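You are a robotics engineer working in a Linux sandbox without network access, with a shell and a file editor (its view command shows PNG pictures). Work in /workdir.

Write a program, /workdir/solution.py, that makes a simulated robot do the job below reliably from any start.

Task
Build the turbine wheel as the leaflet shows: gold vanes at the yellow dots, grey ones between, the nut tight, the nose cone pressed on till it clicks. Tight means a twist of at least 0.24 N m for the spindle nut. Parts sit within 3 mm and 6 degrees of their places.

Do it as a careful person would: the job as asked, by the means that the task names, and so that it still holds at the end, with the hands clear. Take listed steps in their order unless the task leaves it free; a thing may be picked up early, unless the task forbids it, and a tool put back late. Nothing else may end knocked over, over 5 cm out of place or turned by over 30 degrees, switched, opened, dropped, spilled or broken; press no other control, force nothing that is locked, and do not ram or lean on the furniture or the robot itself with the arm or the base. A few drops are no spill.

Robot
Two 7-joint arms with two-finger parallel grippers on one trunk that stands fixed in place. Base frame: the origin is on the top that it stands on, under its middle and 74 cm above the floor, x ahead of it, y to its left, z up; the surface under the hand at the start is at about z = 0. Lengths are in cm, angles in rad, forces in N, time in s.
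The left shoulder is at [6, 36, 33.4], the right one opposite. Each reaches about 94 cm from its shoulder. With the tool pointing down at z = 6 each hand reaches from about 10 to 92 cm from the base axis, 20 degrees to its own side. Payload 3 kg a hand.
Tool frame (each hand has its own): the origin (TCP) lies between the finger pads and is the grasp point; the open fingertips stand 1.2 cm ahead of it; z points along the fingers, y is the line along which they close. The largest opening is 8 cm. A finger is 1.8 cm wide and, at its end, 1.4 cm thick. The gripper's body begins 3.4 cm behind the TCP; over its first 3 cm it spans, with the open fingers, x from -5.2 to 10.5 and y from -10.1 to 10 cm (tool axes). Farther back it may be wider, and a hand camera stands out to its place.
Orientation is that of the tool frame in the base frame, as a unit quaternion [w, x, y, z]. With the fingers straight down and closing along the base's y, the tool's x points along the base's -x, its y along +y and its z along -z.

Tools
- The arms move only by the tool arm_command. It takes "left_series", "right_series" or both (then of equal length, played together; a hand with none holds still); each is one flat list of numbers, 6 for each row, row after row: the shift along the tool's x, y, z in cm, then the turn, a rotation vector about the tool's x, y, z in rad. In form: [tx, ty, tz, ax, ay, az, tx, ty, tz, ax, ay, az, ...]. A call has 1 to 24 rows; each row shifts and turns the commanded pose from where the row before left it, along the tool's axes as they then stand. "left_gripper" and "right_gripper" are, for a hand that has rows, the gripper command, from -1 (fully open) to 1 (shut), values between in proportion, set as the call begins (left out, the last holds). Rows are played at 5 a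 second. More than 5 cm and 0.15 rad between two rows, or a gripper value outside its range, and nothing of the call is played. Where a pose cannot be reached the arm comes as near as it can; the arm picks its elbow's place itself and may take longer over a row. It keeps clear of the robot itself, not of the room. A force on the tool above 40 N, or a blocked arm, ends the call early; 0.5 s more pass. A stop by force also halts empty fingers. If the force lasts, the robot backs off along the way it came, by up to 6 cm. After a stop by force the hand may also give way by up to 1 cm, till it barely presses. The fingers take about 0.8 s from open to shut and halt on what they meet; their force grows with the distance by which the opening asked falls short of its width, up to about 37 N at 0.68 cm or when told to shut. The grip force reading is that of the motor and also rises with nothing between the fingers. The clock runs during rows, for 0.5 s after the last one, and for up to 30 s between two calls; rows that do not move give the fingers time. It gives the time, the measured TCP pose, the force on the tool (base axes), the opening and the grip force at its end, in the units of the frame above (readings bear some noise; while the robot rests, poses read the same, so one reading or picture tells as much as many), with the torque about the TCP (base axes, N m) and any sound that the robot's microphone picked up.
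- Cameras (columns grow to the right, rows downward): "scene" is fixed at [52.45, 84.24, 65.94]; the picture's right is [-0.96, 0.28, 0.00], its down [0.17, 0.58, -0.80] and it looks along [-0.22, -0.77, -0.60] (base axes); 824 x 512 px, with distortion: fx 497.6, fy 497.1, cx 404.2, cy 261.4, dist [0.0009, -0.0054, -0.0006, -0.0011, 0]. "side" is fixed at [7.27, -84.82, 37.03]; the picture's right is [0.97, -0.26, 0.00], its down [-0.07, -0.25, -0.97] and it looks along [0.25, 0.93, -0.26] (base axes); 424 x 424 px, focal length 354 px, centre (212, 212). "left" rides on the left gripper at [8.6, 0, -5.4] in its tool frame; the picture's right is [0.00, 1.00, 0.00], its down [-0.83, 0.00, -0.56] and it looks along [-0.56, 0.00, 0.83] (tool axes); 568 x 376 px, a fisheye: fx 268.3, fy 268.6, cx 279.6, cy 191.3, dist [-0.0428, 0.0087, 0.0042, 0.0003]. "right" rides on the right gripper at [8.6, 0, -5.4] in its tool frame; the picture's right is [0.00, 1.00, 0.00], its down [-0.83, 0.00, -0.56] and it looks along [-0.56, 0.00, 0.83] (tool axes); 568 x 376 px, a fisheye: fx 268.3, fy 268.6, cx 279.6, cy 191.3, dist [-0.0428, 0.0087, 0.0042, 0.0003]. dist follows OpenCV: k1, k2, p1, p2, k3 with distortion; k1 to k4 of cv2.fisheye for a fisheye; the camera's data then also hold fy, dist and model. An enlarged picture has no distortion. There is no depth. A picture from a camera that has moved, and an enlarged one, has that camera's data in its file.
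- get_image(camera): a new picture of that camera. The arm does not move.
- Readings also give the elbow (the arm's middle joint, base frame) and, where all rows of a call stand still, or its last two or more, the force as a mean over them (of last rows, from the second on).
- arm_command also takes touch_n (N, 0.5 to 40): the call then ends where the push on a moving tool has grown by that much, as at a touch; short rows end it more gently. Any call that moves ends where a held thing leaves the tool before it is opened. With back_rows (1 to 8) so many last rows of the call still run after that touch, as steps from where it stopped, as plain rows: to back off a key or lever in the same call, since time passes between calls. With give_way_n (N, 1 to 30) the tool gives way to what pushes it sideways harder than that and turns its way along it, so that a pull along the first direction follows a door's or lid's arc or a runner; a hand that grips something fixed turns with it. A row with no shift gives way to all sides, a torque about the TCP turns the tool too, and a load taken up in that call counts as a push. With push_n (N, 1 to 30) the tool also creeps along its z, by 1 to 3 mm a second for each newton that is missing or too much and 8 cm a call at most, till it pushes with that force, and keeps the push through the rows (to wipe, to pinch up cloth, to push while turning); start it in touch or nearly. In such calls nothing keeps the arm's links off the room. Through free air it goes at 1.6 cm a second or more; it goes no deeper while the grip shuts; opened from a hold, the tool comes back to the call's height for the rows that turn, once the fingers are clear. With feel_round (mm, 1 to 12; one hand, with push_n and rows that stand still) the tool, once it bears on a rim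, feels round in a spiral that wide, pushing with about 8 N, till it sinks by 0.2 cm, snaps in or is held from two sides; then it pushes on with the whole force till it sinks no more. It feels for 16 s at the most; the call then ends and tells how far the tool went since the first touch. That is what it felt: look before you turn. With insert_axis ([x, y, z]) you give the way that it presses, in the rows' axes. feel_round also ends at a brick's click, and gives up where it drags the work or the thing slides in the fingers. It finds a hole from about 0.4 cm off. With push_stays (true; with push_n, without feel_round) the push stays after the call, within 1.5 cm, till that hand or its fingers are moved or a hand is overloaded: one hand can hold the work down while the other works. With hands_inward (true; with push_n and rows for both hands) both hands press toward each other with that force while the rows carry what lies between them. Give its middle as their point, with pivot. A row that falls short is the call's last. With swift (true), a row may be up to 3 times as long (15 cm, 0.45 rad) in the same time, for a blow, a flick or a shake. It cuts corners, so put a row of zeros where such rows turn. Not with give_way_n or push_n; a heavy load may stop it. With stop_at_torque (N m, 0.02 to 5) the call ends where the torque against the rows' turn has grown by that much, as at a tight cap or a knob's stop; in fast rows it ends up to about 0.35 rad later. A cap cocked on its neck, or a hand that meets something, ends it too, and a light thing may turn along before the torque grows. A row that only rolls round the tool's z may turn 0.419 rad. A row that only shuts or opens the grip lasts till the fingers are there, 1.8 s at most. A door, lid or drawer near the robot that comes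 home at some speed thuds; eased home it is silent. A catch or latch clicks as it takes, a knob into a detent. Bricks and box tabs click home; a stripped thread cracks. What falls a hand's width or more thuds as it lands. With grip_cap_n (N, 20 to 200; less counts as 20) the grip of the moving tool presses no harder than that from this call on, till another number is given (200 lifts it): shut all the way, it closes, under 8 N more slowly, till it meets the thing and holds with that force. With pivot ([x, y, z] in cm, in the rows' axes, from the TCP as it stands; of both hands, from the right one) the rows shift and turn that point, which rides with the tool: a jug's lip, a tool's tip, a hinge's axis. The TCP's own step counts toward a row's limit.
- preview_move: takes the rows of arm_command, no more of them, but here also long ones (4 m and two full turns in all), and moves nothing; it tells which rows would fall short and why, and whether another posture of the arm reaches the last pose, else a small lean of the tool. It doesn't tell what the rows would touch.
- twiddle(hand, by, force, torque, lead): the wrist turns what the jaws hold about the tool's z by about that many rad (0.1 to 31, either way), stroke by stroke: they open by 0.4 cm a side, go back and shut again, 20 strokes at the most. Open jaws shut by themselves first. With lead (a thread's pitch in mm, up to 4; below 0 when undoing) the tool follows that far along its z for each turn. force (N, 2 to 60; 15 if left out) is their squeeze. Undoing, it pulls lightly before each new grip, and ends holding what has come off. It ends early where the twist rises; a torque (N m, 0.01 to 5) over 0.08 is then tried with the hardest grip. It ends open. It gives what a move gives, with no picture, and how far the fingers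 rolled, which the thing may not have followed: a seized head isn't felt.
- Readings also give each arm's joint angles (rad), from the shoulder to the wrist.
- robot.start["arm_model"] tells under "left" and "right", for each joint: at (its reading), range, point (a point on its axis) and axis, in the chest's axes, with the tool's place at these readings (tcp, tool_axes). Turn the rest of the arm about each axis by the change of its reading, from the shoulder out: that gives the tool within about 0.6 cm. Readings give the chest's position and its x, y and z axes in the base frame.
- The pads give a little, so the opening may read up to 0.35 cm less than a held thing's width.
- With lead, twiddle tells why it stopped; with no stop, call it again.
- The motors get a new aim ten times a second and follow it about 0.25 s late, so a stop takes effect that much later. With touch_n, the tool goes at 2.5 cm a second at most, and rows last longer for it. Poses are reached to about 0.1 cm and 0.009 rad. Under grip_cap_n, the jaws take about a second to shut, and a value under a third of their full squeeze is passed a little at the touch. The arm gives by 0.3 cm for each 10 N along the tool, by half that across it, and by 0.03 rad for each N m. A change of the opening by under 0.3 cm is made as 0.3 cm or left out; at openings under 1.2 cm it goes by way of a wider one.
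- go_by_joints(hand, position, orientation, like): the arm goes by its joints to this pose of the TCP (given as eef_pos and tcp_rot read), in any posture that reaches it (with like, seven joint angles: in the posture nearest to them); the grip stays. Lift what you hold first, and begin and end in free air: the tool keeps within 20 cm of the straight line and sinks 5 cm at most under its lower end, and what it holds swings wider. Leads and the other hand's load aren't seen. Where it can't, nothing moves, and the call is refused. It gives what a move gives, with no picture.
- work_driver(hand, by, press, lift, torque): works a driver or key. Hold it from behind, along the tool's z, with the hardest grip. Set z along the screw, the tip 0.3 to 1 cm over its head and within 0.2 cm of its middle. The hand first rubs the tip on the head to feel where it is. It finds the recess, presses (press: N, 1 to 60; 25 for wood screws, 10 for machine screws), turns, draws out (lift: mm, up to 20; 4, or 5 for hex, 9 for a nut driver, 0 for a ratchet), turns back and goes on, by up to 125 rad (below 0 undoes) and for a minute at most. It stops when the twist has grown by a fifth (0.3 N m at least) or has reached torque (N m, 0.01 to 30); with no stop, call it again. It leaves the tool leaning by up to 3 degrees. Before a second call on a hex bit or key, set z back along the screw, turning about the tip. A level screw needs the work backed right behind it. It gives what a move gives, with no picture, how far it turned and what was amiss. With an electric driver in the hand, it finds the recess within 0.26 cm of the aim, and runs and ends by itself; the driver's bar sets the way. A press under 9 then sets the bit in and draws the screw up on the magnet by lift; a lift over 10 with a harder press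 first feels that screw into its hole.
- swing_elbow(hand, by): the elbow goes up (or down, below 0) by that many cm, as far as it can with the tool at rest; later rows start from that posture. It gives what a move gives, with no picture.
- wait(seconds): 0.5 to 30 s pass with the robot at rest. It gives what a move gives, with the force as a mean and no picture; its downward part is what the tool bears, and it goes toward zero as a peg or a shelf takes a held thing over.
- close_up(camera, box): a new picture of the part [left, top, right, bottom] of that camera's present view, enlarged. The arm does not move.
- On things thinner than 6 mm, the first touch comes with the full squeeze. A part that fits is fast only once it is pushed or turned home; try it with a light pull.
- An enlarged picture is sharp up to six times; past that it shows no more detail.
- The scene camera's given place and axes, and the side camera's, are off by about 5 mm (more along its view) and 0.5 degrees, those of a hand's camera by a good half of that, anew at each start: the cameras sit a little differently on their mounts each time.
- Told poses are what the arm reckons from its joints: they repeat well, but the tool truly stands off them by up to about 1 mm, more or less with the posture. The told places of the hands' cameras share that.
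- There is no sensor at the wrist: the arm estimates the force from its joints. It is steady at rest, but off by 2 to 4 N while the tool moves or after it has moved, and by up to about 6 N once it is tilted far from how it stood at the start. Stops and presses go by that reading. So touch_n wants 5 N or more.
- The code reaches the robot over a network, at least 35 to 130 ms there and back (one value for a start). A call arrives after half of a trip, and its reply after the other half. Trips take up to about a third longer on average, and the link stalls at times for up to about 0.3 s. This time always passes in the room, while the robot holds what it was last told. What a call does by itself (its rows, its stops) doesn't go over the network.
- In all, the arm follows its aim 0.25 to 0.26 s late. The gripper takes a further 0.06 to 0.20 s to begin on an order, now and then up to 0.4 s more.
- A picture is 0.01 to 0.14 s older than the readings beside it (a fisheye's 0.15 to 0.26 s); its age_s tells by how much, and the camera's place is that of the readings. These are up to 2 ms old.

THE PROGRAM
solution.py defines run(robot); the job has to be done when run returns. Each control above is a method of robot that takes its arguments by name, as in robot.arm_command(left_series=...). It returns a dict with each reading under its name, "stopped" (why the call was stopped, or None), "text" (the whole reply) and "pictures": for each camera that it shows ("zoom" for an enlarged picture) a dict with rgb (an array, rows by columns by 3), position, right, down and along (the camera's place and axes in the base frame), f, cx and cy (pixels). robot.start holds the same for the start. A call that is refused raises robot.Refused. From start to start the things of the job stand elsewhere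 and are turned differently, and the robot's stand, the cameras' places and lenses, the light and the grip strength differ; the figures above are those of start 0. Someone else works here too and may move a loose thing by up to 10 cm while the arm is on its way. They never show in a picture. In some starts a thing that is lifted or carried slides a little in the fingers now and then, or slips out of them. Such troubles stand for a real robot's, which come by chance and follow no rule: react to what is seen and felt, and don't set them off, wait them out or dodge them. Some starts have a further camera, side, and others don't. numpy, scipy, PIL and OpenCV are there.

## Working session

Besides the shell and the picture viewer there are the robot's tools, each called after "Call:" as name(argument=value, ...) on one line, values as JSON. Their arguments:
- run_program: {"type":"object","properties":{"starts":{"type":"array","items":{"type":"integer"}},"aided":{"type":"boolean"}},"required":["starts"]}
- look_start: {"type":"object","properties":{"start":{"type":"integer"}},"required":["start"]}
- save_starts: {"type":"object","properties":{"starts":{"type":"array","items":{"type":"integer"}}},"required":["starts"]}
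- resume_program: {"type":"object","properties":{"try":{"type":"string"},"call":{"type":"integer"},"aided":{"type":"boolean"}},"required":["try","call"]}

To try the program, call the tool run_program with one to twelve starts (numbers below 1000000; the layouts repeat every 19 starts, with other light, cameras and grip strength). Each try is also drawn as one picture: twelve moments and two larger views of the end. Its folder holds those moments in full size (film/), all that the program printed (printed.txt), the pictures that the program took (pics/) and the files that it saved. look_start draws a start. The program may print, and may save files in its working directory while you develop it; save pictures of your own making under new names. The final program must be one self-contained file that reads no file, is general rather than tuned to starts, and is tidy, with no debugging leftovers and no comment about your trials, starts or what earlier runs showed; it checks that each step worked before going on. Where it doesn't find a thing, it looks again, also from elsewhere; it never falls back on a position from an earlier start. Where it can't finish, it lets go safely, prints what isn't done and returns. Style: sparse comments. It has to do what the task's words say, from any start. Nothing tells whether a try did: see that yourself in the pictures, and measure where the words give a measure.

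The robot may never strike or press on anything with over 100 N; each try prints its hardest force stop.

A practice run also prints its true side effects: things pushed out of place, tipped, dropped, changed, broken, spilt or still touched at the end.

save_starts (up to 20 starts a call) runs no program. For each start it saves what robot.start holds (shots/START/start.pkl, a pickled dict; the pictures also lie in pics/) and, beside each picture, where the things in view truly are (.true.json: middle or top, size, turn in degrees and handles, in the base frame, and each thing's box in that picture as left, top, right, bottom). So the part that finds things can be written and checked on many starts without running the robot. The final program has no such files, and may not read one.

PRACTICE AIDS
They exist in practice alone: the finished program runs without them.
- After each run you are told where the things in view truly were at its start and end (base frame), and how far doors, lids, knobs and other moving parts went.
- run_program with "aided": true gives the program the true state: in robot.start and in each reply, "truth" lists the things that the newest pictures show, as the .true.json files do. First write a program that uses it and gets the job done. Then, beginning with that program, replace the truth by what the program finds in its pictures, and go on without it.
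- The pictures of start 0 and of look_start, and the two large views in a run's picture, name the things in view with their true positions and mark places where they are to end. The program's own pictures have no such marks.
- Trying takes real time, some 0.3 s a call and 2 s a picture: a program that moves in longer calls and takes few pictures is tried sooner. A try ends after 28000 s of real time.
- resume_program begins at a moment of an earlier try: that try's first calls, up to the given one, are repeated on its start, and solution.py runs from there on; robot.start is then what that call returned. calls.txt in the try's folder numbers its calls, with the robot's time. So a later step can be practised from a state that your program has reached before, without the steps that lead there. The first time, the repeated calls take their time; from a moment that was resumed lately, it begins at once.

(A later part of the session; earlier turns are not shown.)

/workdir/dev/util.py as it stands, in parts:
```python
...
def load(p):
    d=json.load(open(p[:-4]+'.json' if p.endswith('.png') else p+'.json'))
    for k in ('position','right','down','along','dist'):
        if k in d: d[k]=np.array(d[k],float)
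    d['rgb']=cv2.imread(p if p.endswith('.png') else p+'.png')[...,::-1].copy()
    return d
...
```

```bash
cd /workdir && cat src/f_*.py src/g_*.py
```

```text
class Setback(Exception):
    """A step did not work; it can be tried again."""


Reach = namedtuple('Reach', 'cost hand posture park goal')
ROLLS = np.arange(-3.6, 2.06, 0.025)
PARKS = [np.array([turn - out, -0.4, -turn, 2.25, -0.35 * np.sin(turn), 1.0, -0.8])
         for out in (1.25, 1.7) for turn in (0.0, 0.5, -0.5, 1.0, -1.0, 1.5)]
WIDE, FINE, ROOMY = 1.5, 0.25, 4.0


class Hand:
    """One arm with its gripper and camera."""

    def __init__(self, name, robot):
        self.name, self.robot = name, robot
        self.arm = Arm(name, robot.start)
        self.room = self.other = self.load = self.grip = self.mat_tint = None
        self.mount = MOUNT
        self.park, self.last, self.failed, self.heard = None, None, [], ''
        self.random = np.random.default_rng(0)
        self.read(robot.start)
        self.aim, self.settled = self.tool, True

    def read(self, reply):
        w, x, y, z = reply[self.name + '_tcp_rot']
        self.tool = pose(reply[self.name + '_eef_pos'], Rotation.from_quat([x, y, z, w]).as_rotvec())
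        self.q = np.array(reply[self.name + '_joint angles'])
        self.opening = reply[self.name + '_opening']
        self.force, self.twist = np.array(reply[self.name + '_force']), reply[self.name + '_ft_torque'][2]

    def call(self, control, **arguments):
        reply = getattr(self.robot, control)(**arguments)
        self.read(reply)
        self.settled = control == 'wait'
        self.heard += str(reply.get('heard') or '')
        return reply

    def rows(self, goal, step, turn=0.13):
        shift, rotation = goal[:3, 3] - self.aim[:3, 3], turn_of(inv(self.aim) @ goal)
        n = int(np.clip(np.ceil(max(norm(shift) / step, norm(rotation) / turn) - 1e-6), 1, 24))
        rows = [np.r_[(self.aim @ pose(turn=rotation * i / n))[:3, :3].T @ shift, rotation] / n for i in range(n)]
        return {self.name + '_series': np.ravel(rows).tolist()}

    def can_slide(self, goal):
        return 'every row is in reach' in self.robot.preview_move(**self.rows(goal, 2))['text']

    def slide(self, goal, step=3.0, turn=0.13, **options):
        """A straight move. Rows count from the commanded pose, which is kept in aim."""
        start = self.aim
        reply = self.call('arm_command', **self.rows(goal, step, turn), **options)
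        self.aim = goal
        if "on the row's line" in (reply['stopped'] or ''):
            line = goal[:3, 3] - start[:3, 3]
            s = np.clip((self.tool[:3, 3] - start[:3, 3]) @ line / max(line @ line, 1e-9), 0, 1)
            self.aim = pose(start[:3, 3] + s * line, turn_of(start @ pose(turn=s * turn_of(inv(start) @ goal))))
        elif reply['stopped']:
            self.aim = self.tool
        return reply

    def jaws(self, width):
        """Opens to this width; 0 grips with the full force."""
        reply = self.call('arm_command', **{self.name + '_series': [0] * 6, self.name + '_gripper': 1 - min(width, 8) / 4})
        if reply['stopped']:
            self.aim = self.tool
        return reply

    def look(self, point, radius):
        """An enlarged picture of the ball of this radius round a point."""
        if not self.settled:
            self.call('wait', seconds=0.5)
        x, y, z = apply(inv(self.tool @ self.mount), point)
        centre = FISHEYE_CENTRE + FISHEYE_F * np.arctan2(np.hypot(x, y), z) * np.array([x, y]) / max(np.hypot(x, y), 1e-6)
        half = np.clip(FISHEYE_F * np.arctan2(radius, norm([x, y, z])), 48, 140)
        centre = np.clip(centre, half, np.array([568, 376]) - half)
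        box = np.r_[centre - half, centre + half].round().astype(int).tolist()
        return View(self.robot.close_up(camera=self.name, box=box)['pictures']['zoom'], self)

    def other_balls(self, park):
        return self.other.arm.balls(park) + [0, 0, 0, 2]

    def reach(self, path, boxes, scenery, hover_boxes=None):
        """The best posture at the first pose of a straight path, and a place for the other arm; or None."""
        path, room = np.array(path), self.room
        high = self.arm.postures(path[0], ROLLS)
        low = self.arm.postures(path[-1], ROLLS) if len(path) > 1 else high
        body_gap = box_gap(path, boxes, room.body, ROOMY)
        if not len(high) or not len(low) or body_gap < 0 or room.hand_gap(path, boxes, scenery) < FINE:
            return None
        if room.hand_gap(path[0], boxes if hover_boxes is None else hover_boxes, scenery) < WIDE:
            return None
        jump = cdist(high, low, 'chebyshev')
        pairs = np.stack([high, low[jump.argmin(1)]], 1)
        cost = self.arm.strain(pairs).mean(1) + 0.5 * jump.min(1) + 0.05 * np.abs(high - self.q).sum(1)
        usable = (jump.min(1) < 0.8) & (self.arm.slack(pairs).min(1) > 0.06)
        pairs, cost = pairs[usable], cost[usable] + 0.25 * (ROOMY - body_gap)
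        link_gap = room.link_gap(self.arm, pairs).min(1) if len(pairs) else np.zeros(0)
        if not (link_gap > 0).any():
            return None
        cost = np.where(link_gap > 0, cost + 0.2 * np.maximum(ROOMY - link_gap, 0), np.inf)
        failures = [(np.exp(-(offset(f.goal, path[-1])[:3] ** 2).sum() / 16 - norm(f.goal[:3, 2] - path[-1, :3, 2]) ** 2 / 0.05), f)
                    for f in self.failed]
        cost += sum(like * (0.4 + 1.5 * (np.abs(pairs[:, 0] - f.posture).max(1) < 0.3)) for like, f in failures)
        links, best = self.arm.balls(pairs)[:, :, :13], None
        for park in sorted(PARKS, key=lambda p: p is not self.other.park):
            others = self.other_balls(park)
            gap = np.minimum(ball_gap(links, others).min(1), box_gap(path, boxes, others, 8))
            total = np.where(gap > 0.5, cost, np.inf) + 0.2 * (park is not self.other.park) + 0.2 * np.maximum(8 - gap, 0)
            total += sum(0.15 * like for like, f in failures if f.park is park)
            if total.min() < (best.cost if best else np.inf):
                best = Reach(total.min(), self, pairs[total.argmin(), 0], park, path[-1])
            if best and best.cost <= cost.min() + 0.2:
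                break
        return best

    def vantage(self, point, distance, pitches, yaws):
        """The best posture from which the camera has a free view of a point."""
        boxes, scenery, found = hand_boxes(8, self.load), self.room.scenery(), []
        for pitch, yaw in product(pitches, yaws):
            T = downward(yaw, pitch)
            eye = point - distance * apply(T, SIGHT)
            T[:3, 3] = eye - apply(T, MOUNT[:3, 3])
            if not in_the_way(eye, point, np.vstack([self.room.body - [0, 0, 0, 1.5], self.room.leaflet])):
                found.append(self.reach([T], boxes, scenery))
        return min(filter(None, found), key=lambda r: r.cost, default=None)

    def route(self, goal, barred):
        """Postures that lead to the goal by straight lines in joint space, clear of everything."""
        room, arm = self.room, self.arm
        boxes, scenery, others = hand_boxes(self.opening, self.load), room.scenery(), self.other_balls(self.other.q)
        nodes = [self.q, goal]

        @cache
        def gaps(i, j):
            a, b = nodes[i], nodes[j]
            q = np.linspace(a, b, 2 + int(np.abs(b - a) @ [25, 25, 25, 25, 15, 15, 5]))
            T = arm.tool(q)
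            return np.array([room.link_gap(arm, q).min(), ball_gap(arm.balls(q)[:, :13], others).min(),
                             box_gap(T, boxes, np.vstack([room.body, others]), ROOMY), room.hand_gap(T, boxes, scenery) - WIDE])

        def clear(i, j, margin):
            need = np.min([[margin, margin, margin, 0]] + [gaps(k, k) for k in (i, j) if k < 2], 0) - 0.1
            return (gaps(i, j) > need).all() and not any(np.allclose([nodes[i], nodes[j]], edge, atol=0.02) for edge in barred)

        for stage, margin in enumerate((3, 3, 3, 2, 1, 0, 0, 0, 0, 0)):
            weights = cdist(nodes, nodes, 'chebyshev') + 0.3 * cdist(nodes, nodes, 'cityblock') + 0.3
            while (before := shortest_path(weights, indices=0, return_predecessors=True)[1])[1] >= 0:
                chain = [1]
                while chain[0]:
                    chain.insert(0, before[chain[0]])
                blocked = next((edge for edge in zip(chain, chain[1:]) if not clear(*edge, margin)), None)
                if not blocked:
                    return [nodes[i] for i in chain[1:]]
                weights[blocked] = np.inf
            for s, height in product((0, 0.5, 1), (room.floor + 21, room.floor + 31)):
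                q = self.q + s * (goal - self.q) + self.random.normal(0, 0.1 * stage, 7)
                T = pose([*self.random.normal(0, 2 * stage, 2), 0]) @ arm.tool(q)
                T[2, 3] = max(T[2, 3], height)
                options = arm.postures(T, ROLLS)
                options = options[arm.slack(options) > 0.1]
                if len(options):
                    nodes.append(options[norm(options - q).argmin()])
        raise Setback(f'no free way for the {self.name} arm')

    def hop(self, q):
        """Goes along a straight line in joint space: by halves if it is long or refused, the last bit by a slide."""
        tcp = self.arm.tool(np.linspace(self.q, q, 9))[:, :3, 3]
        if norm(tcp - np.linspace(tcp[0], tcp[-1], 9)).max() > 14 or tcp[:, 2].min() < tcp[[0, -1], 2].min() - 3.5:
            self.hop((self.q + q) / 2)
        T = self.arm.tool(q)
        x, y, z, w = Rotation.from_matrix(T[:3, :3]).as_quat()
        try:
            reply = self.call('go_by_joints', hand=self.name, position=T[:3, 3].tolist(),
                              orientation=[w, x, y, z], like=q.tolist())
            self.aim = self.tool if reply['stopped'] else T
        except self.robot.Refused:
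            if norm(offset(self.tool, T) * np.repeat([1, 16], 3)) > 10:
                self.hop((self.q + q) / 2)
                return self.hop(q)
            if not self.can_slide(T):
                raise
            reply = self.slide(T)
        if reply['stopped']:
            raise Setback(reply['stopped'])

    def travel(self, goal):
        self.park, barred = None, []
        for _ in range(3):
            for q in self.route(goal, barred):
                try:
                    self.hop(q)
                except self.robot.Refused:
                    barred.append([self.q, q])
                    break
            else:
                return
        raise Setback(f'the robot finds no way for the {self.name} arm')

    def go_park(self, park):
        if park is not self.park:
            self.travel(park)
            self.park = park

    def go(self, reach):
        self.last, self.other.last = reach, None
        self.other.go_park(reach.park)
        self.travel(reach.posture)

    def note_failure(self):
        """Makes the last way taken, and ways like it, less attractive."""
        self.failed += [self.last] if self.last else []
        self.last = None


class GiveUp(Exception):
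    """The job cannot be finished."""


SURVEY = [(42, 0), (42, 30), (42, -30), (16, -22), (16, 22), (36, -56), (12, -56), (36, 58), (12, 56), (16, 0)]
ROUND = np.arange(12) * PI / 6


class Bench:
    """The two hands, and what they have seen of the table."""

    def __init__(self, robot):
        self.hands = [Hand(name, robot) for name in ('left', 'right')]
        self.room = Room([hand.arm.shoulder for hand in self.hands])
        for hand, other in zip(self.hands, self.hands[::-1]):
            hand.room, hand.other = self.room, other
        self.cells = np.stack(np.meshgrid(np.arange(-20, 91.0), np.arange(-90, 91.0), [0.0]), -1)[:, :, 0]
        self.mat = np.zeros(self.cells.shape[:2], np.float32)
        self.random = np.random.default_rng(1)
        self.upset = []

    def view_of(self, point, distance, radius, pitches, yaws=ROUND, hands=None):
        """Takes a hand's camera to where it sees a point; None if there is no such place."""
        for pitch in pitches:
            found = filter(None, (hand.vantage(point, distance, [pitch], yaws) for hand in hands or self.hands))
            for reach in sorted(found, key=lambda r: r.cost + 0.3 * (r.hand.park is not None)):
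                try:
                    reach.hand.go(reach)
                except Setback:
                    reach.hand.note_failure()
                    continue
                return reach.hand.look(point, radius)
        return None

    def overhead(self, spot, hands=None):
        """A view from above. The mat's map gets 1 where it has shown and -1 where something else has."""
        view = self.view_of(np.array([*spot[:2], 0.0]), 46, 23, (0.38, 0.15, 0.6, -0.1, 0.8), hands=hands)
        if view:
            self.mat[view.shows(view.project(self.cells), 25) & (self.mat == 0)] = -1
            self.mat[view.has('mat', self.cells)] = 1
        return view

    def spots(self):
        """Places to look down on: all over the table, then all over again from other angles."""
        return SURVEY + [np.add(spot, self.random.uniform(-11, 11, 2)) for spot in SURVEY]

    def find_leaflet(self):
        """Its foot is a straight edge of its width, with mat in front of it and at both ends."""
        half, best = Room.LEAFLET[0] / 2, (2.0, None)
        grid = level(np.stack(np.meshgrid(*[np.arange(-28, 29.0)] * 2), -1).reshape(-1, 2), 0)
        for yaw in np.arange(-0.6, 0.61, 0.03):
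            x, y = apply(flat(0, 0, 0, -yaw), grid)[:, :2].T.reshape(2, 57, 57)
            front, under = (abs(x + 1.5) < 1.5) & (abs(y) < half), (abs(x - 2.5) < 2.5) & (abs(y) < half)
            ends, beyond = under & (abs(y) > half - 3), (abs(x - 2.5) < 2.5) & (abs(abs(y) - half - 1.5) < 1.5)
            kernel = sum(k * m / m.sum() for k, m in ((1, front), (-0.5, under), (-0.5, ends), (1, beyond)))
            merit = cv2.filter2D(self.mat, -1, kernel, borderType=cv2.BORDER_CONSTANT)
            if merit.max() > best[0]:
                best = merit.max(), flat(*self.cells.reshape(-1, 3)[merit.argmax()], yaw)
        return best[1]

    def find_fixtures(self):
        views, stands = [], []
        for spot in self.spots():
            view = self.overhead(spot)
            if view:
                views.append(view)
                stands = stands or detect(view, [STAND])
            foot = self.find_leaflet() if len(views) >= 3 else None
            if stands and foot is not None:
                self.room.built.append(stands[0])
                self.room.set_leaflet(foot)
                return views
        raise GiveUp('the stand or the leaflet is not to be seen')

    def calibrate(self):
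        """Finds how each camera sits on its hand, and the stand's exact place, from views all round it."""
        stand, sightings = self.room.built[0], []
        point = apply(stand.place, (0, 0, 5))
        moves = nudges((0, 1, 0.17), (1, 1, 0.17), (2, 0.6, 0.3))
        for i, hand in enumerate(self.hands):
            for k in range(8):
                if sum(j == i for j, *_ in sightings) == 4:
                    break
                yaws = k * PI / 2 + (k > 3) * PI / 4 + np.array([0, 0.3, -0.3])
                view = self.view_of(point, 21, 9, [(0.05, 0.4), (0.4, 0.05)][k % 2], yaws, [hand])
                if not view:
                    continue
                fit = view.locate(STAND.shape, stand.place, moves, FREE)
                if not sightings:
                    fit = view.locate(STAND.shape, fit.place, nudges((5, PI / 3, 0.02)), FREE)
                    stand.place = flat(*stand.place[:3, 3], yaw_of(fit.place))
                if fit.score > 0.45:
                    doubt = np.linalg.inv(fit.weight) + np.diag(np.repeat([0.04, 0.001], 3) ** 2)
                    sightings.append((i, view.tool, inv(view.camera) @ fit.place, np.linalg.inv(np.linalg.cholesky(doubt))))
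            if sum(j == i for j, *_ in sightings) < 2:
                raise GiveUp(f'the {hand.name} camera gets no good view of the stand')

        def misses(x):
            mounts, place = [MOUNT @ pose(m[:3], m[3:]) for m in x[3:].reshape(2, 6)], flat(x[0], x[1], 0, x[2])
            return np.concatenate([scale @ offset(seen, inv(tool @ mounts[i]) @ place) for i, tool, seen, scale in sightings]
                                  + [x[3:] / np.tile(np.repeat([0.3, 0.006], 3), 2)])

        x = least_squares(misses, np.r_[stand.place[:2, 3], yaw_of(stand.place), np.zeros(12)], loss='soft_l1', f_scale=2).x
        stand.place = flat(x[0], x[1], 0, x[2])
        for hand, m in zip(self.hands, x[3:].reshape(2, 6)):
            hand.mount = MOUNT @ pose(m[:3], m[3:])

    def note(self, view):
        """Brings the list of loose parts up to date with a view from above."""
        room = self.room
        seen = [t for t in detect(view, ORDER, self.upset) if ball_gap(level([t.middle], 0), room.body) > -2
                and norm(t.middle - room.built[0].middle * [1, 1, 0]) > 6.5]
        room.loose = seen + [t for t in room.loose if view.share('mat', t) < 0.95 and not any(overlap(t, s) for s in seen)]

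    def lacking(self, kinds):
        things = self.room.loose + self.room.built + [hand.load for hand in self.hands if hand.load]
        return [kind for kind in kinds if sum(t.kind is kind for t in things) < len(kind.seats)]

    def search(self, kinds, spots):
        for spot in spots:
            if not self.lacking(kinds):
                break
            view = self.overhead(spot)
            if view:
                self.note(view)

    def survey(self):
        views = self.find_fixtures()
        self.calibrate()
        for view in views:
            self.note(view)
        self.search(ORDER, self.spots()[len(views):])
```

```bash
cd /workdir && cat src/h_*.py; cat dev/mk.sh dev/trace.py dev/load.py dev/resume.py
```

```text
Pick = namedtuple('Pick', 'reach thing place grip path')
Put = namedtuple('Put', 'reach seat place path')
TAKE_GAP, LEAVE_GAP, TOUCH = 1.3, 0.75, 8
# How far a held part may have slid: the jaws leave it only one plane to move in.
HELD = np.array([0.15, 0.1, 0.1, 0.02, 0.04, 0.05])
SLID = np.array([1, 0.1, 1, 0.02, 0.5, 0.05])
PLACED = np.array([0.1, 0.1, 0.06, 0.003, 0.003, 0.01])
MOUNTED = np.array([0.1, 0.1, 0.06, 0.01, 0.01, 0.06])
SEATED = np.array([0.15, 0.1, 0.5, 0.05, 0.05, 0.05])
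NEARBY = nudges((0, 1.05, 0.15), (1, 1.05, 0.15), (5, 0.15, 0.05))
SLIDES = nudges((0, 0.9, 0.13), (2, 0.9, 0.13), (4, 0.5, 0.07))


class Job(Bench):
    def __init__(self, robot):
        super().__init__(robot)
        self.hosts, self.taken, self.to_check = {}, set(), []

    def seat_place(self, kind, seat):
        return self.hosts[kind.host].place @ kind.seats[seat]

    def seated(self, kind, seat):
        return Thing(kind, self.seat_place(kind, seat) @ (DROOP if kind.shape is VANE else np.eye(4)))

    def free_seats(self, kind):
        return [seat for seat in range(len(kind.seats)) if (kind, seat) not in self.taken]

    def ways_down(self, hand, kind, place, hold, scenery):
        """The best straight way between a hover and a hold on a part that stands at this place."""
        tool, load = place @ hold.tool, Thing(kind, inv(hold.tool))
        boxes = hand_boxes(hold.width + TAKE_GAP, load)
        for out in ((0, 0, 8), -9 * tool[:3, 2], (0, 0, 13)):
            path = [pose(s * np.array(out)) @ tool for s in np.linspace(1, 0, 9)]
            reach = hand.reach(path, boxes[:-1], scenery, boxes)
            if reach and box_gap(np.array(path[:-1]), boxes[-1:], scenery) > 0.1:
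                return reach, path
        return None, None

    def picks(self, thing, grips, hands, scenery=None):
        scenery = self.room.scenery(without=thing) if scenery is None else scenery
        for hold, hand, spin in product(grips, hands, thing.kind.spins):
            place = thing.place @ spin
            reach, path = self.ways_down(hand, thing.kind, place, hold, scenery)
            if reach:
                yield Pick(reach, thing, place, hold, path)

    def way_in(self, kind, place, held):
        """The tool's straight way from its hover to where it lets a part go at this place."""
        tool = place @ inv(held)
        end = max(tool[2, 3] + 0.03, LET_GO.get(kind, 0))
        start = tool[2, 3] + 4.2 if kind.shape is VANE else tool[2, 3] - place[2, 3] + SPINDLE_TIP + 2.6
        return [raised(tool, z - tool[2, 3]) for z in np.linspace(start, end, 7)]

    def puts(self, hand, load, width):
        kind, scenery = load.kind, self.room.scenery()
        boxes = hand_boxes(width + LEAVE_GAP, load)
        for seat, spin in product(self.free_seats(kind), kind.spins):
            place = self.seat_place(kind, seat) @ spin
            path = self.way_in(kind, place, load.place)
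            reach = hand.reach(path, boxes[:-1], scenery, boxes)
            if reach:
                yield Put(reach, seat, place, path)

    def plan(self, things):
        """The best pick that lets the same hand build the part in. Parts with few ways go first."""
        kind, options = things[0].kind, []
        for hand, hold in product(self.hands, kind.grips):
            puts = list(self.puts(hand, Thing(kind, inv(hold.tool)), hold.width))
            if puts:
                effort = min(put.reach.cost for put in puts) + 3 * tilt_of(hold.tool @ downward(0))
                options += [(effort + pick.reach.cost, pick) for t in things for pick in self.picks(t, [hold], [hand])]
        ways = {t: len({pick.reach.hand for _, pick in options if pick.thing is t}) for t in things}
        return min(options, key=lambda o: o[0] + 0.3 * ways[o[1].thing], default=(0, None))[1]

    def steer(self, hand, goal, view, **options):
        """Slides so that the tool, as it stood for this view, comes to the goal."""
        goal = goal @ inv(view.tool) @ view.aim
        if not hand.can_slide(goal):
            hand.shunned = np.vstack([hand.shunned, hand.q])
            raise Setback(f'the {hand.name} arm cannot go on from this posture')
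        return hand.slide(goal, **options)

    def check_load(self, hand):
        if hand.load and hand.opening < hand.grip.width - 0.7:
            name, hand.load = hand.load.kind.name, None
            self.to_check.append(hand.tool[:2, 3])
            raise Setback(f'the {name} slipped out of the fingers')

    def take(self, pick):
        hand, thing, kind = pick.reach.hand, pick.thing, pick.thing.kind
        hand.jaws(pick.grip.width + TAKE_GAP)
        hand.go(pick.reach)
        view = hand.look(thing.middle, kind.radius + 2)
        others = [t for t in self.room.built + self.room.loose if t is not thing]
        lying = pick.place[2, 3] < 0.2 and tilt_of(pick.place) < 0.05
        fit = view.locate(kind.shape, pick.place, NEARBY, LYING if lying else FREE, self.room.built)
        if fit.score < 0.4 or view.share(kind.colour, Thing(kind, fit.place), others) < 0.35:
            self.room.loose.remove(thing)
            self.to_check.append(thing.middle)
            raise Setback(f'the {kind.name} is not where it was')
        thing.place = place = flat(*fit.place[:2, 3], 0, yaw_of(fit.place)) if lying else fit.place
        path = np.array([place @ inv(pick.place) @ T for T in pick.path])
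        if self.room.hand_gap(path, hand_boxes(hand.opening), self.room.scenery(without=thing)) < FINE - 0.1:
            raise Setback(f'the {kind.name} needs another grip')
        self.steer(hand, path[0], view)
        hover = hand.aim
        reply = self.steer(hand, path[4], view, step=2)
        if not reply['stopped']:
            reply = self.steer(hand, path[-1], view, step=0.4, touch_n=TOUCH)
        if not reply['stopped']:
            hand.jaws(0)
            if abs(hand.opening - pick.grip.width + 0.1) < 0.35:
                held = inv(hand.tool) @ place
                held[1, 3] = inv(pick.grip.tool)[1, 3]
                hand.load, hand.grip = Thing(kind, held), pick.grip
                self.room.loose.remove(thing)
            else:
                hand.jaws(pick.grip.width + TAKE_GAP)
        hand.slide(hover, step=1.5)
        if not hand.load:
            self.to_check.append(thing.middle)
            raise Setback(f'the fingers missed the {kind.name}')
        self.check_load(hand)

    def see_load(self, hand, view):
        """Measures how the part sits in the fingers now."""
        load = hand.load
        guess = view.tool @ load.place
        firm = view.fit(load.kind.shape, guess, HELD, reaches=(10, 6, 4, 3))
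        slid = view.locate(load.kind.shape, guess, SLIDES, SLID)
        fit = slid if slid.score > firm.score + 0.06 else firm
        if fit.score < 0.3:
            raise Setback(f'the {load.kind.name} is not to be made out in the fingers')
        load.place = inv(view.tool) @ fit.place

    def see_host(self, kind, view):
        host = self.hosts[kind.host]
        screens = [t for t in self.room.built if t is not host]
        if view.hand.load:
            screens.append(Thing(kind, view.tool @ view.hand.load.place))
        fit = view.fit(host.kind.shape, host.place, PLACED if host.kind is STAND else MOUNTED, screens)
        return fit.place if fit.score > 0.25 else host.place

    def look_over(self, hand, kind):
        """One picture of both the fingers and the wheel."""
        eye, host = (hand.tool @ hand.mount)[:3, 3], self.hosts[kind.host].place
        P = np.vstack([apply(hand.tool @ hand.load.place, kind.shape.skin) if hand.load else hand.tool[:3, 3],
                       apply(host, level(polygon(5.5, 12), 1))]) - eye
        P /= norm(P)[:, None]
        middle = (P.min(0) + P.max(0)) / 2
        return hand.look(eye + middle, norm(middle) * np.tan(np.arccos((P @ middle).min() / norm(middle)) + 0.04))

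    def line_up(self, hand, put):
        """Corrects the hover till the part is seen right over its seat. Gives the last view and the way in."""
        kind = hand.load.kind
        spin = inv(self.hosts[kind.host].place) @ put.place
        for _ in range(4):
            view = self.look_over(hand, kind)
            self.check_load(hand)
            self.see_load(hand, view)
            path = np.array(self.way_in(kind, self.see_host(kind, view) @ spin, hand.load.place))
            if self.room.hand_gap(path, hand_boxes(hand.opening + LEAVE_GAP), self.room.scenery()) < 0:
                break
            error = offset(view.tool, path[0])
            self.steer(hand, path[0], view, step=1)
            if norm(error[:3]) < 0.3 and norm(error[3:]) < 0.05:
                return view, path
        raise Setback(f'the {kind.name} does not line up')

    def fit_in(self, hand):
        kind = hand.load.kind
        puts = list(self.puts(hand, hand.load, hand.grip.width))
        if not puts:
            raise Setback(f'no seat is in reach with this hold on the {kind.name}')
        rival = {put.seat for put in self.puts(hand.other, hand.load, hand.grip.width)} if len(kind.seats) > 1 else ()
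        put = min(puts, key=lambda p: p.reach.cost + (p.seat in rival) + (kind is NUT) * abs(p.reach.posture[6] + 0.8))
        hand.go(put.reach)
        self.check_load(hand)
        view, path = self.line_up(hand, put)
        hover = hand.aim
        reply = self.steer(hand, path[-1], view, step=0.25, touch_n=TOUCH)
        self.check_load(hand)
        if reply['stopped'] and hand.tool[2, 3] - path[-1, 2, 3] > 0.45:
            hand.slide(hover, step=1)
            raise Setback(f'the {kind.name} caught on the way in')
        clicked = kind is CONE and self.press(hand, 0.75)
        upright = path[-1] @ hand.load.place @ kind.grips[0].tool
        hand.load = None
        hand.jaws(hand.grip.width + LEAVE_GAP)
        if kind is NUT:
            self.steer(hand, raised(upright, LET_GO[NUT] - upright[2, 3]), view, step=0.3, touch_n=TOUCH)
            self.screw_nut(hand)
        hand.slide(raised(hand.aim, hover[2, 3] - hand.aim[2, 3]), step=1.5)
        if kind is CONE and not clicked:
            self.press_tip(hand, upright, view)
        self.inspect(hand, kind, put.seat)

    def inspect(self, hand, kind, seat):
        """A part that is not seen in its seat stays a loose part."""
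        hand.jaws(8)
        view = self.look_over(hand, kind)
        thing = self.seated(kind, seat)
        wanted = self.see_host(kind, view) @ inv(self.hosts[kind.host].place) @ thing.place
        fit = view.locate(kind.shape, wanted, nudges((2, 0.2, 0.1)), SEATED, self.room.built)
        error = offset(wanted, fit.place)
        if fit.score < 0.45 or view.share(kind.colour, Thing(kind, fit.place), self.room.built) < 0.5:
            fit = view.locate(kind.shape, raised(wanted, 3), nudges((2, 3, 0.1), (4, 0.2, 0.05)), FREE, self.room.built)
        elif norm(error[:3]) < 0.25 and norm(error[3:5]) < 0.09:
            self.taken.add((kind, seat))
            self.room.built.append(thing)
            if kind is DISC:
                self.hosts[DISC] = thing
            return
        if fit.score > 0.45:
            self.room.loose.append(Thing(kind, fit.place))
        self.to_check.append(thing.middle)
        raise Setback(f'the {kind.name} is not in its seat')

    def screw_nut(self, hand):
        for _ in range(5):
            reply = hand.call('twiddle', hand=hand.name, by=31, force=15, torque=TIGHT + 0.01, lead=PITCH_MM)
            hand.aim = hand.tool
            if 'torque' in (reply['stopped'] or ''):
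                break
        middle = hand.aim
        for _ in range(5):
            hand.slide(middle @ flat(0, 0, 0, -0.6), turn=0.4)
            hand.jaws(0)
            hand.slide(middle @ flat(0, 0, 0, 0.6), turn=0.4)
            twist = hand.twist
            hand.jaws(hand.grip.width + LEAVE_GAP)
            print('twist', round(twist, 2), round(hand.twist, 2))
        hand.slide(middle, turn=0.4)

    def press(self, hand, depth):
        """Presses down by steps till a click is heard, and takes the push off again."""
        start = hand.aim
        for down in np.arange(0.15, depth + 0.01, 0.15):
            reply = hand.slide(raised(start, -down), step=0.1)
            if reply.get('heard') or reply['stopped']:
                break
        hand.slide(raised(start, hand.tool[2, 3] - start[2, 3]))
        return bool(reply.get('heard'))

    def press_tip(self, hand, upright, view):
        tip = raised(upright, CONE.seats[0][2, 3] + CONE.high[2] + 1.3 - upright[2, 3])
        self.steer(hand, raised(tip, 2.5), view)
        hand.jaws(0)
        self.steer(hand, tip, view, step=0.2, touch_n=TOUCH)
        self.press(hand, 1.05)
        self.steer(hand, raised(tip, 2.5), view)

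    def finished_wheel(self):
        things = [self.hosts[STAND]] + [self.seated(kind, seat) for kind in ORDER for seat in range(len(kind.seats))]
        return np.vstack([self.room.leaflet] + [level(apply(t.place, t.kind.shape.skin), 0) for t in things])

    def set_aside(self, hand):
        """Stands the held part on bare mat, where it can be taken with a grip to build with."""
        kind, stand, scenery = hand.load.kind, self.hosts[STAND].place[:3, 3], self.room.scenery()
        room = cv2.distanceTransform(np.uint8(self.mat > 0), cv2.DIST_L2, 3)
        spots = self.cells[::3, ::3][room[::3, ::3] > kind.radius + 2]
        spots = spots[(cdist(spots, scenery[:, :3]).min(1) > kind.radius + 2.5) & (norm(spots - stand) > 12 + kind.radius)]
        spots = spots[np.argsort(norm(spots - stand) + 0.2 * norm(spots - hand.tool[:3, 3]))]
        hold, later = Grip(inv(hand.load.place), hand.grip.width), np.vstack([scenery, self.finished_wheel()])
        for need, spot, yaw in product((2, 1), spots[:40], ROUND):
            place = flat(*spot, yaw)
            reach, path = self.ways_down(hand, kind, raised(place, 0.05), hold, scenery)
            if reach and sum(any(self.picks(Thing(kind, place), kind.grips[:1], [h], later)) for h in self.hands) >= need:
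                break
        else:
            raise Setback(f'there is no room to put the {kind.name} down')
        hand.go(reach)
        self.check_load(hand)
        hand.slide(path[4], step=2)
        hand.slide(path[-1], step=0.3, touch_n=TOUCH)
        self.check_load(hand)
        hand.load = None
        hand.jaws(hold.width + TAKE_GAP)
        self.room.loose.append(Thing(kind, place))
        hand.slide(path[0], step=1.5)
        self.to_check.append(spot)

    def move_aside(self, things):
        for hold in things[0].kind.spare_grips:
            picks = [pick for thing in things for pick in self.picks(thing, [hold], self.hands)]
            if picks:
                pick = min(picks, key=lambda p: p.reach.cost)
                self.take(pick)
                self.set_aside(pick.reach.hand)
                return True
        return False

    def make_room(self):
        """Moves away one part that the growing wheel would put out of reach. False if there is none."""
        wheel, stand = self.finished_wheel(), self.hosts[STAND].place[:3, 3]
        for thing in self.room.loose:
            if thing.kind not in (SLEEVE, DISC) and norm(thing.middle - stand) < 24:
                if not any(self.picks(thing, thing.kind.grips, self.hands, wheel)) and self.move_aside([thing]):
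                    return True
        return False

    def add(self, kind):
        """Takes the next step toward filling the seats of a kind of part. False if they are all filled."""
        if not self.free_seats(kind):
            return False
        if not self.holder():
            self.search([kind], self.spots())
            things = [t for t in self.room.loose if t.kind is kind]
            if not things:
                raise GiveUp(f'a {kind.name} is nowhere to be seen')
            pick = self.plan(things)
            if not pick:
                if self.move_aside(things):
                    return True
                raise Setback(f'the {kind.name} is out of reach')
            self.take(pick)
        self.fit_in(self.holder())
        return True

    def holder(self):
        return next((hand for hand in self.hands if hand.load), None)

    def persist(self, step, tries=12):
        """Repeats a step till it has nothing left to do. A hold that fails twice is given up for a new one."""
        setbacks = in_a_row = 0
        for _ in range(40):
            try:
                hand = self.holder()
                if hand:
                    self.check_load(hand)
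                    if in_a_row > 1 or not any(hand.grip is g for g in hand.load.kind.grips) or step == self.make_room:
                        self.set_aside(hand)
                while self.to_check and not self.holder():
                    view = self.overhead(self.to_check.pop())
                    if view:
                        self.note(view)
                if not step():
                    return
                in_a_row = 0
            except Setback as setback:
                print(f'Trying again: {setback}.')
                setbacks, in_a_row = setbacks + 1, (in_a_row + 1) * bool(self.holder())
                if setbacks > tries:
                    raise GiveUp(setback)
        raise GiveUp('no headway')

    def prepare(self):
        self.survey()
        self.hosts[STAND] = self.room.built[0]
        self.hosts[DISC] = self.seated(DISC, 0)

    def build(self):
        self.persist(self.make_room)
        for kind in ORDER:
            self.persist(lambda: self.add(kind))


def run(robot):
    job = Job(robot)
    try:
        job.prepare()
        job.build()
    except GiveUp as reason:
        print('Not finished:', reason)
#!/bin/bash
cd /workdir; cat src/*.py "$@" > solution.py; python3 -c "import ast;ast.parse(open('solution.py').read())"


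import pickle,time,traceback
np.set_printoptions(precision=3,suppress=True,linewidth=200)
LOG=open('trace.txt','w'); VIEWS=[]; DEPTH=[0]
def log(*a): print(*a,file=LOG,flush=True)
def _wrap(cls,name,after=None,before=None):
    f=getattr(cls,name)
    def g(self,*a,**k):
        if before: before(self,*a,**k)
        r=f(self,*a,**k)
        if after: after(self,r,*a,**k)
        return r
    setattr(cls,name,g)
NC=[0]
def _call(h,r,control,**a):
    extra={k:v for k,v in a.items() if 'series' not in k and k not in('like','orientation','position','hand')}
    log(f"  t={r['time']:.0f} {h.name[0]} {control[:7]} {extra} -> {h.tool[:3,3]} F{h.force} M{h.twist} o={h.opening} g={r[h.name+'_finger_force']}",'STOP '+r['stopped'] if r['stopped'] else '','HEARD '+str(r.get('heard')) if r.get('heard') else '')
_wrap(Hand,'call',_call)
_hc=Hand.call; NOW=[0]; HOPS=[]
def _hc2(h,control,**a):
    q0=h.q.copy()
    try:
        r=_hc(h,control,**a); NOW[0]=r['time']
        if control=='go_by_joints': HOPS.append((h.name,q0,np.array(a['like']),h.other.q.copy(),h.q.copy(),h.opening))
        return r
    except h.robot.Refused as e:
        if control=='go_by_joints': HOPS.append((h.name,q0,np.array(a['like']),h.other.q.copy(),None,h.opening))
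        log('  REFUSED',h.name,control,e,'q',h.q,'to',np.array(a.get('like',0)),np.array(a.get('position',0))); raise
Hand.call=_hc2
import io,zlib
def _consts(robot): return [robot,STAND,*ORDER,*PARKS]+[g for k in ORDER for g in k.grips]
def _dump(job):
    ids={id(c):i for i,c in enumerate(_consts(job.hands[0].robot))}; cl={Job:'Job',Hand:'Hand',Arm:'Arm',Room:'Room',Thing:'Thing',Grip:'Grip'}
    class P(pickle.Pickler):
        def persistent_id(s,o): return cl.get(o) if isinstance(o,type) else ids.get(id(o))
    b=io.BytesIO(); P(b).dump(job); return zlib.compress(b.getvalue())
def _undump(data,robot):
    class U(pickle.Unpickler):
        def persistent_load(s,i): return globals()[i] if isinstance(i,str) else _consts(robot)[i]
    return U(io.BytesIO(zlib.decompress(data))).load()
STATES={}
def _save(job,*a):
    job.hands[0].robot.wait(seconds=0.5) if 0 else None
    STATES[NOW[0]]=_dump(job); log('## state',NOW[0])
_wrap(Job,'add',None,_save); _wrap(Job,'make_room',None,_save)
def _look(h,v,point,radius):
    v.n=len(VIEWS); v.rec=dict(hand=h.name,jpg=cv2.imencode('.png',v.rgb)[1],f=v.f,centre=v.centre,tool=v.tool,aim=v.aim,opening=v.opening,mount=h.mount,tint=h.mat_tint,fits=[],
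        load=h.load and (h.load.kind.name,h.load.place.copy()),built=[(t.kind.name,t.place.copy()) for t in h.room.built])
    VIEWS.append(v.rec); log(f' view {v.n} f={v.f:.0f} tool-aim',offset(h.aim,v.tool))
_wrap(Hand,'look',_look)
_NAMES={id(k.shape):k.name for k in (STAND,)+ORDER}
def _in(*a,**k): DEPTH[0]+=1
def _fit(what):
    def g(v,r,shape,guess,*a,**k):
        DEPTH[0]-=1
        if DEPTH[0]==0:
            v.rec['fits'].append((what,_NAMES[id(shape)],guess.copy(),r.place.copy(),r.score)); log(f'   {what} {_NAMES[id(shape)]} score {r.score:.2f} off',offset(guess,r.place))
    return g
_wrap(View,'fit',_fit('fit'),_in); _wrap(View,'locate',_fit('locate'),_in)
_detect=detect
def detect(view,kinds):
    DEPTH[0]+=1; r=_detect(view,kinds); DEPTH[0]-=1
    log('   detect',view.n,[(t.kind.name,*t.middle[:2].round(1).tolist()) for t in r]); return r
for _n in ('take','fit_in','set_aside','move_aside','make_room','calibrate','inspect','screw_nut','press','press_tip','add'):
    if hasattr(Job,_n): _wrap(Job,_n,None,lambda s,*a,_n=_n,**k: log('==',_n,[getattr(x,'name',None) or (x.thing.kind.name,x.reach.hand.name,x.thing.middle[:2],round(tilt_of(x.grip.tool@downward(0)),2)) for x in a if hasattr(x,'name') or hasattr(x,'thing')],'cpu',round(time.process_time())))
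_wrap(Bench,'survey',lambda s,r: log('stand',s.room.built[0].place[:2,3],np.degrees(yaw_of(s.room.built[0].place)),[offset(MOUNT,h.mount) for h in s.hands]))
_si=Setback.__init__
def _sb(self,*a): log('!! SETBACK',*a); _si(self,*a)
Setback.__init__=_sb
_run=run
def run(robot):
    try: _run(robot)
    except Exception: print(traceback.format_exc()[-1500:]); log(traceback.format_exc())
    finally: pickle.dump(VIEWS,open('views.pkl','wb')); pickle.dump(STATES,open('states.pkl','wb')); pickle.dump(HOPS,open('hops.pkl','wb'))
import glob,pickle,re,sys,time,json
for f in sorted(glob.glob('/workdir/src/*.py')): exec(compile(open(f).read(),f,'exec'))
np.set_printoptions(precision=3,suppress=True,linewidth=190)
class FakeHand:
    def __init__(s,name): s.name=name; s.mount=MOUNT; s.mat_tint=None; s.load=None
def mkview(d,hand):
    hand.tool=hand.aim=d['tool']; hand.opening=d['opening']; R=d['tool'][:3,:3]@MOUNT[:3,:3]
    return View(dict(rgb=d['rgb'],f=d['f'],cx=d['centre'][0],cy=d['centre'][1],right=R[:,0],down=R[:,1],along=R[:,2]),hand)
def views_of(run):
    hands={n:FakeHand(n) for n in('left','right')}
    D=pickle.load(open(f'/workdir/runs/{run}/views.pkl','rb'))
    return [mkview(d,hands[d['hand']]) for d in D],hands,D
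def montage(ims,cols,size,out='/tmp/m.png'):
    ims=[cv2.resize(i,(size,size),interpolation=cv2.INTER_AREA if size<i.shape[0] else cv2.INTER_CUBIC) for i in ims]
    ims+= [ims[0]*0]*(-len(ims)%cols)
    cv2.imwrite(out,np.vstack([np.hstack(ims[i:i+cols]) for i in range(0,len(ims),cols)])[...,::-1])
def draw(v,thing,im=None,screens=(),col=(255,0,0),sc=1):
    im=np.ascontiguousarray(v.rgb.copy()) if im is None else im
    P,_=v.exposed(thing.kind.shape,thing.place,screens)
    for u in v.project(apply(thing.place,P)):
        u=(u+0.5)*sc-0.5
        cv2.circle(im,(int(u[0]*16),int(u[1]*16)),14,col,-1,cv2.LINE_AA,4)
    return im
L=pickle.load(open('/workdir/dev/layouts.pkl','rb'))
def truth(s):
    return json.load(open(f'/workdir/shots/{s%19}/pics/000_scene.true.json'))['things']
# resume.py run time [extra.py] -> writes solution.py that goes on from that saved state; prints the call number
import sys,pickle,base64,subprocess
run,t=sys.argv[1],float(sys.argv[2])
S=pickle.load(open(f'/workdir/runs/{run}/states.pkl','rb')); k=min(S,key=lambda x:abs(x-t))
calls=[l.split() for l in open(f'/workdir/runs/{run}/calls.txt') if l.split()[0].isdigit()]
n=[c for c in calls if float(c[1])<=k+0.11 and c[3] not in('preview_move','close_up')][-1]
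open('/tmp/res.py','w').write(f'''
import base64
_STATE=base64.b64decode({base64.b64encode(S[k])!r})
_J=Job
def Job(robot):
    global Job
    Job=_J
    job=_undump(_STATE,robot)
    for h in job.hands: h.read(robot.start); h.settled=False
    job.prepare=lambda: job.__dict__.pop('prepare')
    return job
''')
subprocess.run(['/workdir/dev/mk.sh','dev/trace.py','/tmp/res.py']+sys.argv[3:]); print(k,n)
```

View /workdir/start0/pics/000_scene.png

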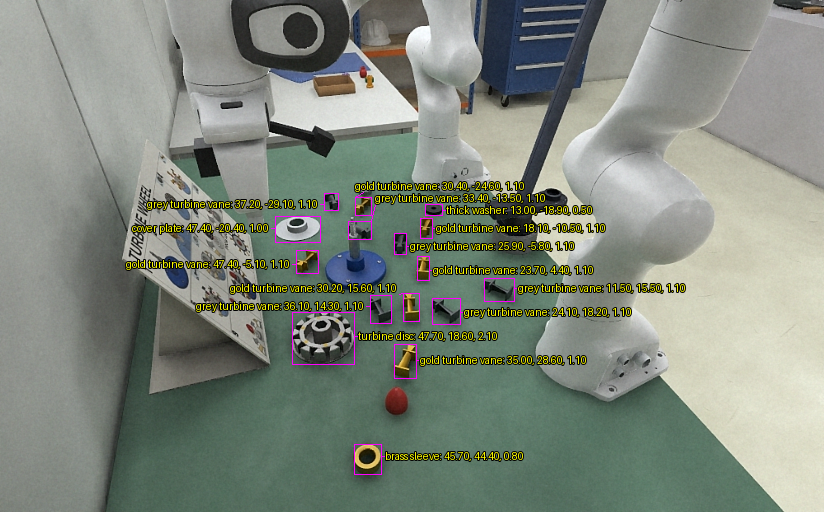

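```bash
cd /workdir && cat /tmp/carve.py; python3 -c "
import pickle
L=pickle.load(open('dev/layouts.pkl','rb'))
print(type(L)); x=L[11] if not isinstance(L,dict) else L[11]
print(str(x)[:1500])
"; ls runs | tail -20; nproc
```

```text
exec(open('/workdir/dev/load.py').read())
def vof(d):
    h=FakeHand(d['hand']); h.mount=d['mount']; h.mat_tint=d['tint']; d=dict(d,rgb=cv2.imdecode(d['jpg'],1)); return mkview(d,h)
xs=np.array([-1.0,-0.2,0.6,1.4,2.2]); g=np.arange(-1.3,1.301,0.02); Y,Z=np.meshgrid(g,1.1-g)
P=np.stack([np.stack([np.full_like(Y,x),Y,Z],-1) for x in xs]); out=np.zeros(P.shape[:-1]); angs=[]
S=[]
for r in sorted(glob.glob('runs/02[3-7]*/views.pkl')):
    for i,d in enumerate(pickle.load(open(r,'rb'))):
        if 'jpg' not in d: continue
        for f in d.get('fits',[]):
            if f[0]=='locate' and 'vane' in f[1] and f[2][2,3]<0.3 and f[4]>0.75 and d['f']>600:
                v=vof(d); eye=apply(inv(f[3]),v.camera[:3,3]); a=np.degrees(np.arctan2(eye[1],eye[2]-1.1)); angs.append(round(a))
                if v.share('gold',Thing(GOLD,f[3]))>0.7: S.append((a,v,f[3]))
print(sorted(round(s[0]) for s in S))
d=pickle.load(open('runs/027_start11/views.pkl','rb'))
side=pose((0,0,1.22))@pose(turn=(0,-0.04,0))
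extra=[]
for i in (75,77,78,80,82,84,86,88,90,92,94,96,98):
    v=vof(d[i]); f=d[i]['fits'][0]; best=None
    for turn in (0,PI):
        g0=flat(*f[3][:2,3],0,yaw_of(f[3])+turn)@side@pose(turn=(PI/2,0,0))@pose((0,0,-1.1))
        fit=v.locate(VANE,g0,nudges((0,1,0.15),(2,1,0.15),(4,0.2,0.05)),np.array([1,.1,1,.02,.5,.03]))
        best=fit if best is None or fit.score>best.score else best
    eye=apply(inv(best.place),v.camera[:3,3]); a=np.degrees(np.arctan2(eye[1],eye[2]-1.1)); print(i,round(best.score,2),round(a),apply(best.place,[0,0,1.1]).round(2),best.place[2,:3].round(3)); extra.append((a,v,best.place))
pickle.dump([(a,v.colour,v.camera,v.f,v.centre,T,v.rgb) for a,v,T in S+extra],open('/tmp/sil.pkl','wb'))
rows=[]
for grp in (S,extra):
    out=np.zeros(P.shape[:-1])
    for a,v,T in grp: out+=v.has('mat',apply(T,P))
    rows.append(np.hstack([cv2.resize(np.uint8(255*np.exp(-o/2)),None,fx=2.8,fy=2.8) for o in out]))
cv2.imwrite('/tmp/m.png',np.vstack(rows))
<class 'dict'>
{'stand': array([32.  , 25.25]), 'things': [{'name': 'brass sleeve', 'centre': [13.5, 60.5, 0.8], 'size': [3.8, 3.8, 1.6], 'yaw': -127.0, 'tilt': 0, 'foot_top_z': [0.0, 1.6], 'box': [433, 414, 455, 439]}, {'name': 'turbine disc', 'centre': [51.0, 57.0, 2.1], 'size': [11.2, 11.2, 4.1], 'yaw': -130.0, 'tilt': 0, 'foot_top_z': [0.0, 4.1], 'box': [193, 395, 261, 461]}, {'name': 'gold turbine vane', 'centre': [18.5, 40.7, 1.1], 'size': [5.5, 2.6, 2.2], 'yaw': 110.0, 'tilt': 0, 'foot_top_z': [0.0, 2.2], 'box': [396, 313, 417, 345]}, {'name': 'grey turbine vane', 'centre': [38.9, 33.9, 1.1], 'size': [5.5, 2.6, 2.2], 'yaw': 117.0, 'tilt': 0, 'foot_top_z': [0.0, 2.2], 'box': [290, 292, 312, 321]}, {'name': 'gold turbine vane', 'centre': [25.1, 52.6, 1.1], 'size': [5.5, 2.6, 2.2], 'yaw': -126.0, 'tilt': 0,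 'foot_top_z': [0.0, 2.2], 'box': [363, 372, 389, 405]}, {'name': 'grey turbine vane', 'centre': [22.8, 29.6, 1.1], 'size': [5.5, 2.6, 2.2], 'yaw': 75.0, 'tilt': 0, 'foot_top_z': [0.0, 2.2], 'box': [370, 268, 386, 297]}, {'name': 'gold turbine vane', 'centre': [41.3, 42.5, 1.1], 'size': [5.5, 2.6, 2.2], 'yaw': 104.0, 'tilt': 0, 'foot_top_z': [0.0, 2.2], 'box': [277, 331, 296, 363]}, {'name': 'grey turbine vane', 'centre': [10.3, 46.6, 1.1], 'size': [5.5, 2.6, 2.2], 'yaw': 130.0, 'tilt': 0, 'foot_top_z': [0.0, 2.2], 'box': [438, 338, 467, 368]}, {'name': 'gold turbine vane', 'centre': [26.7, 15.1, 1.1], 'size': [5.5, 2.6, 2.2], 'yaw': -115.0, 'tilt': 0, 'foot_top_z': [0.0, 2.2], 'box':
019_start0
020_start0
021_start0
022_start0
022_start11
022_start13
022_start3
022_start7
022_start8
023_start0
024_start0
025_start0
025_start11
025_start3
025_start7
026_start3
027_start0
027_start11
027_start7
028_start7
2
```

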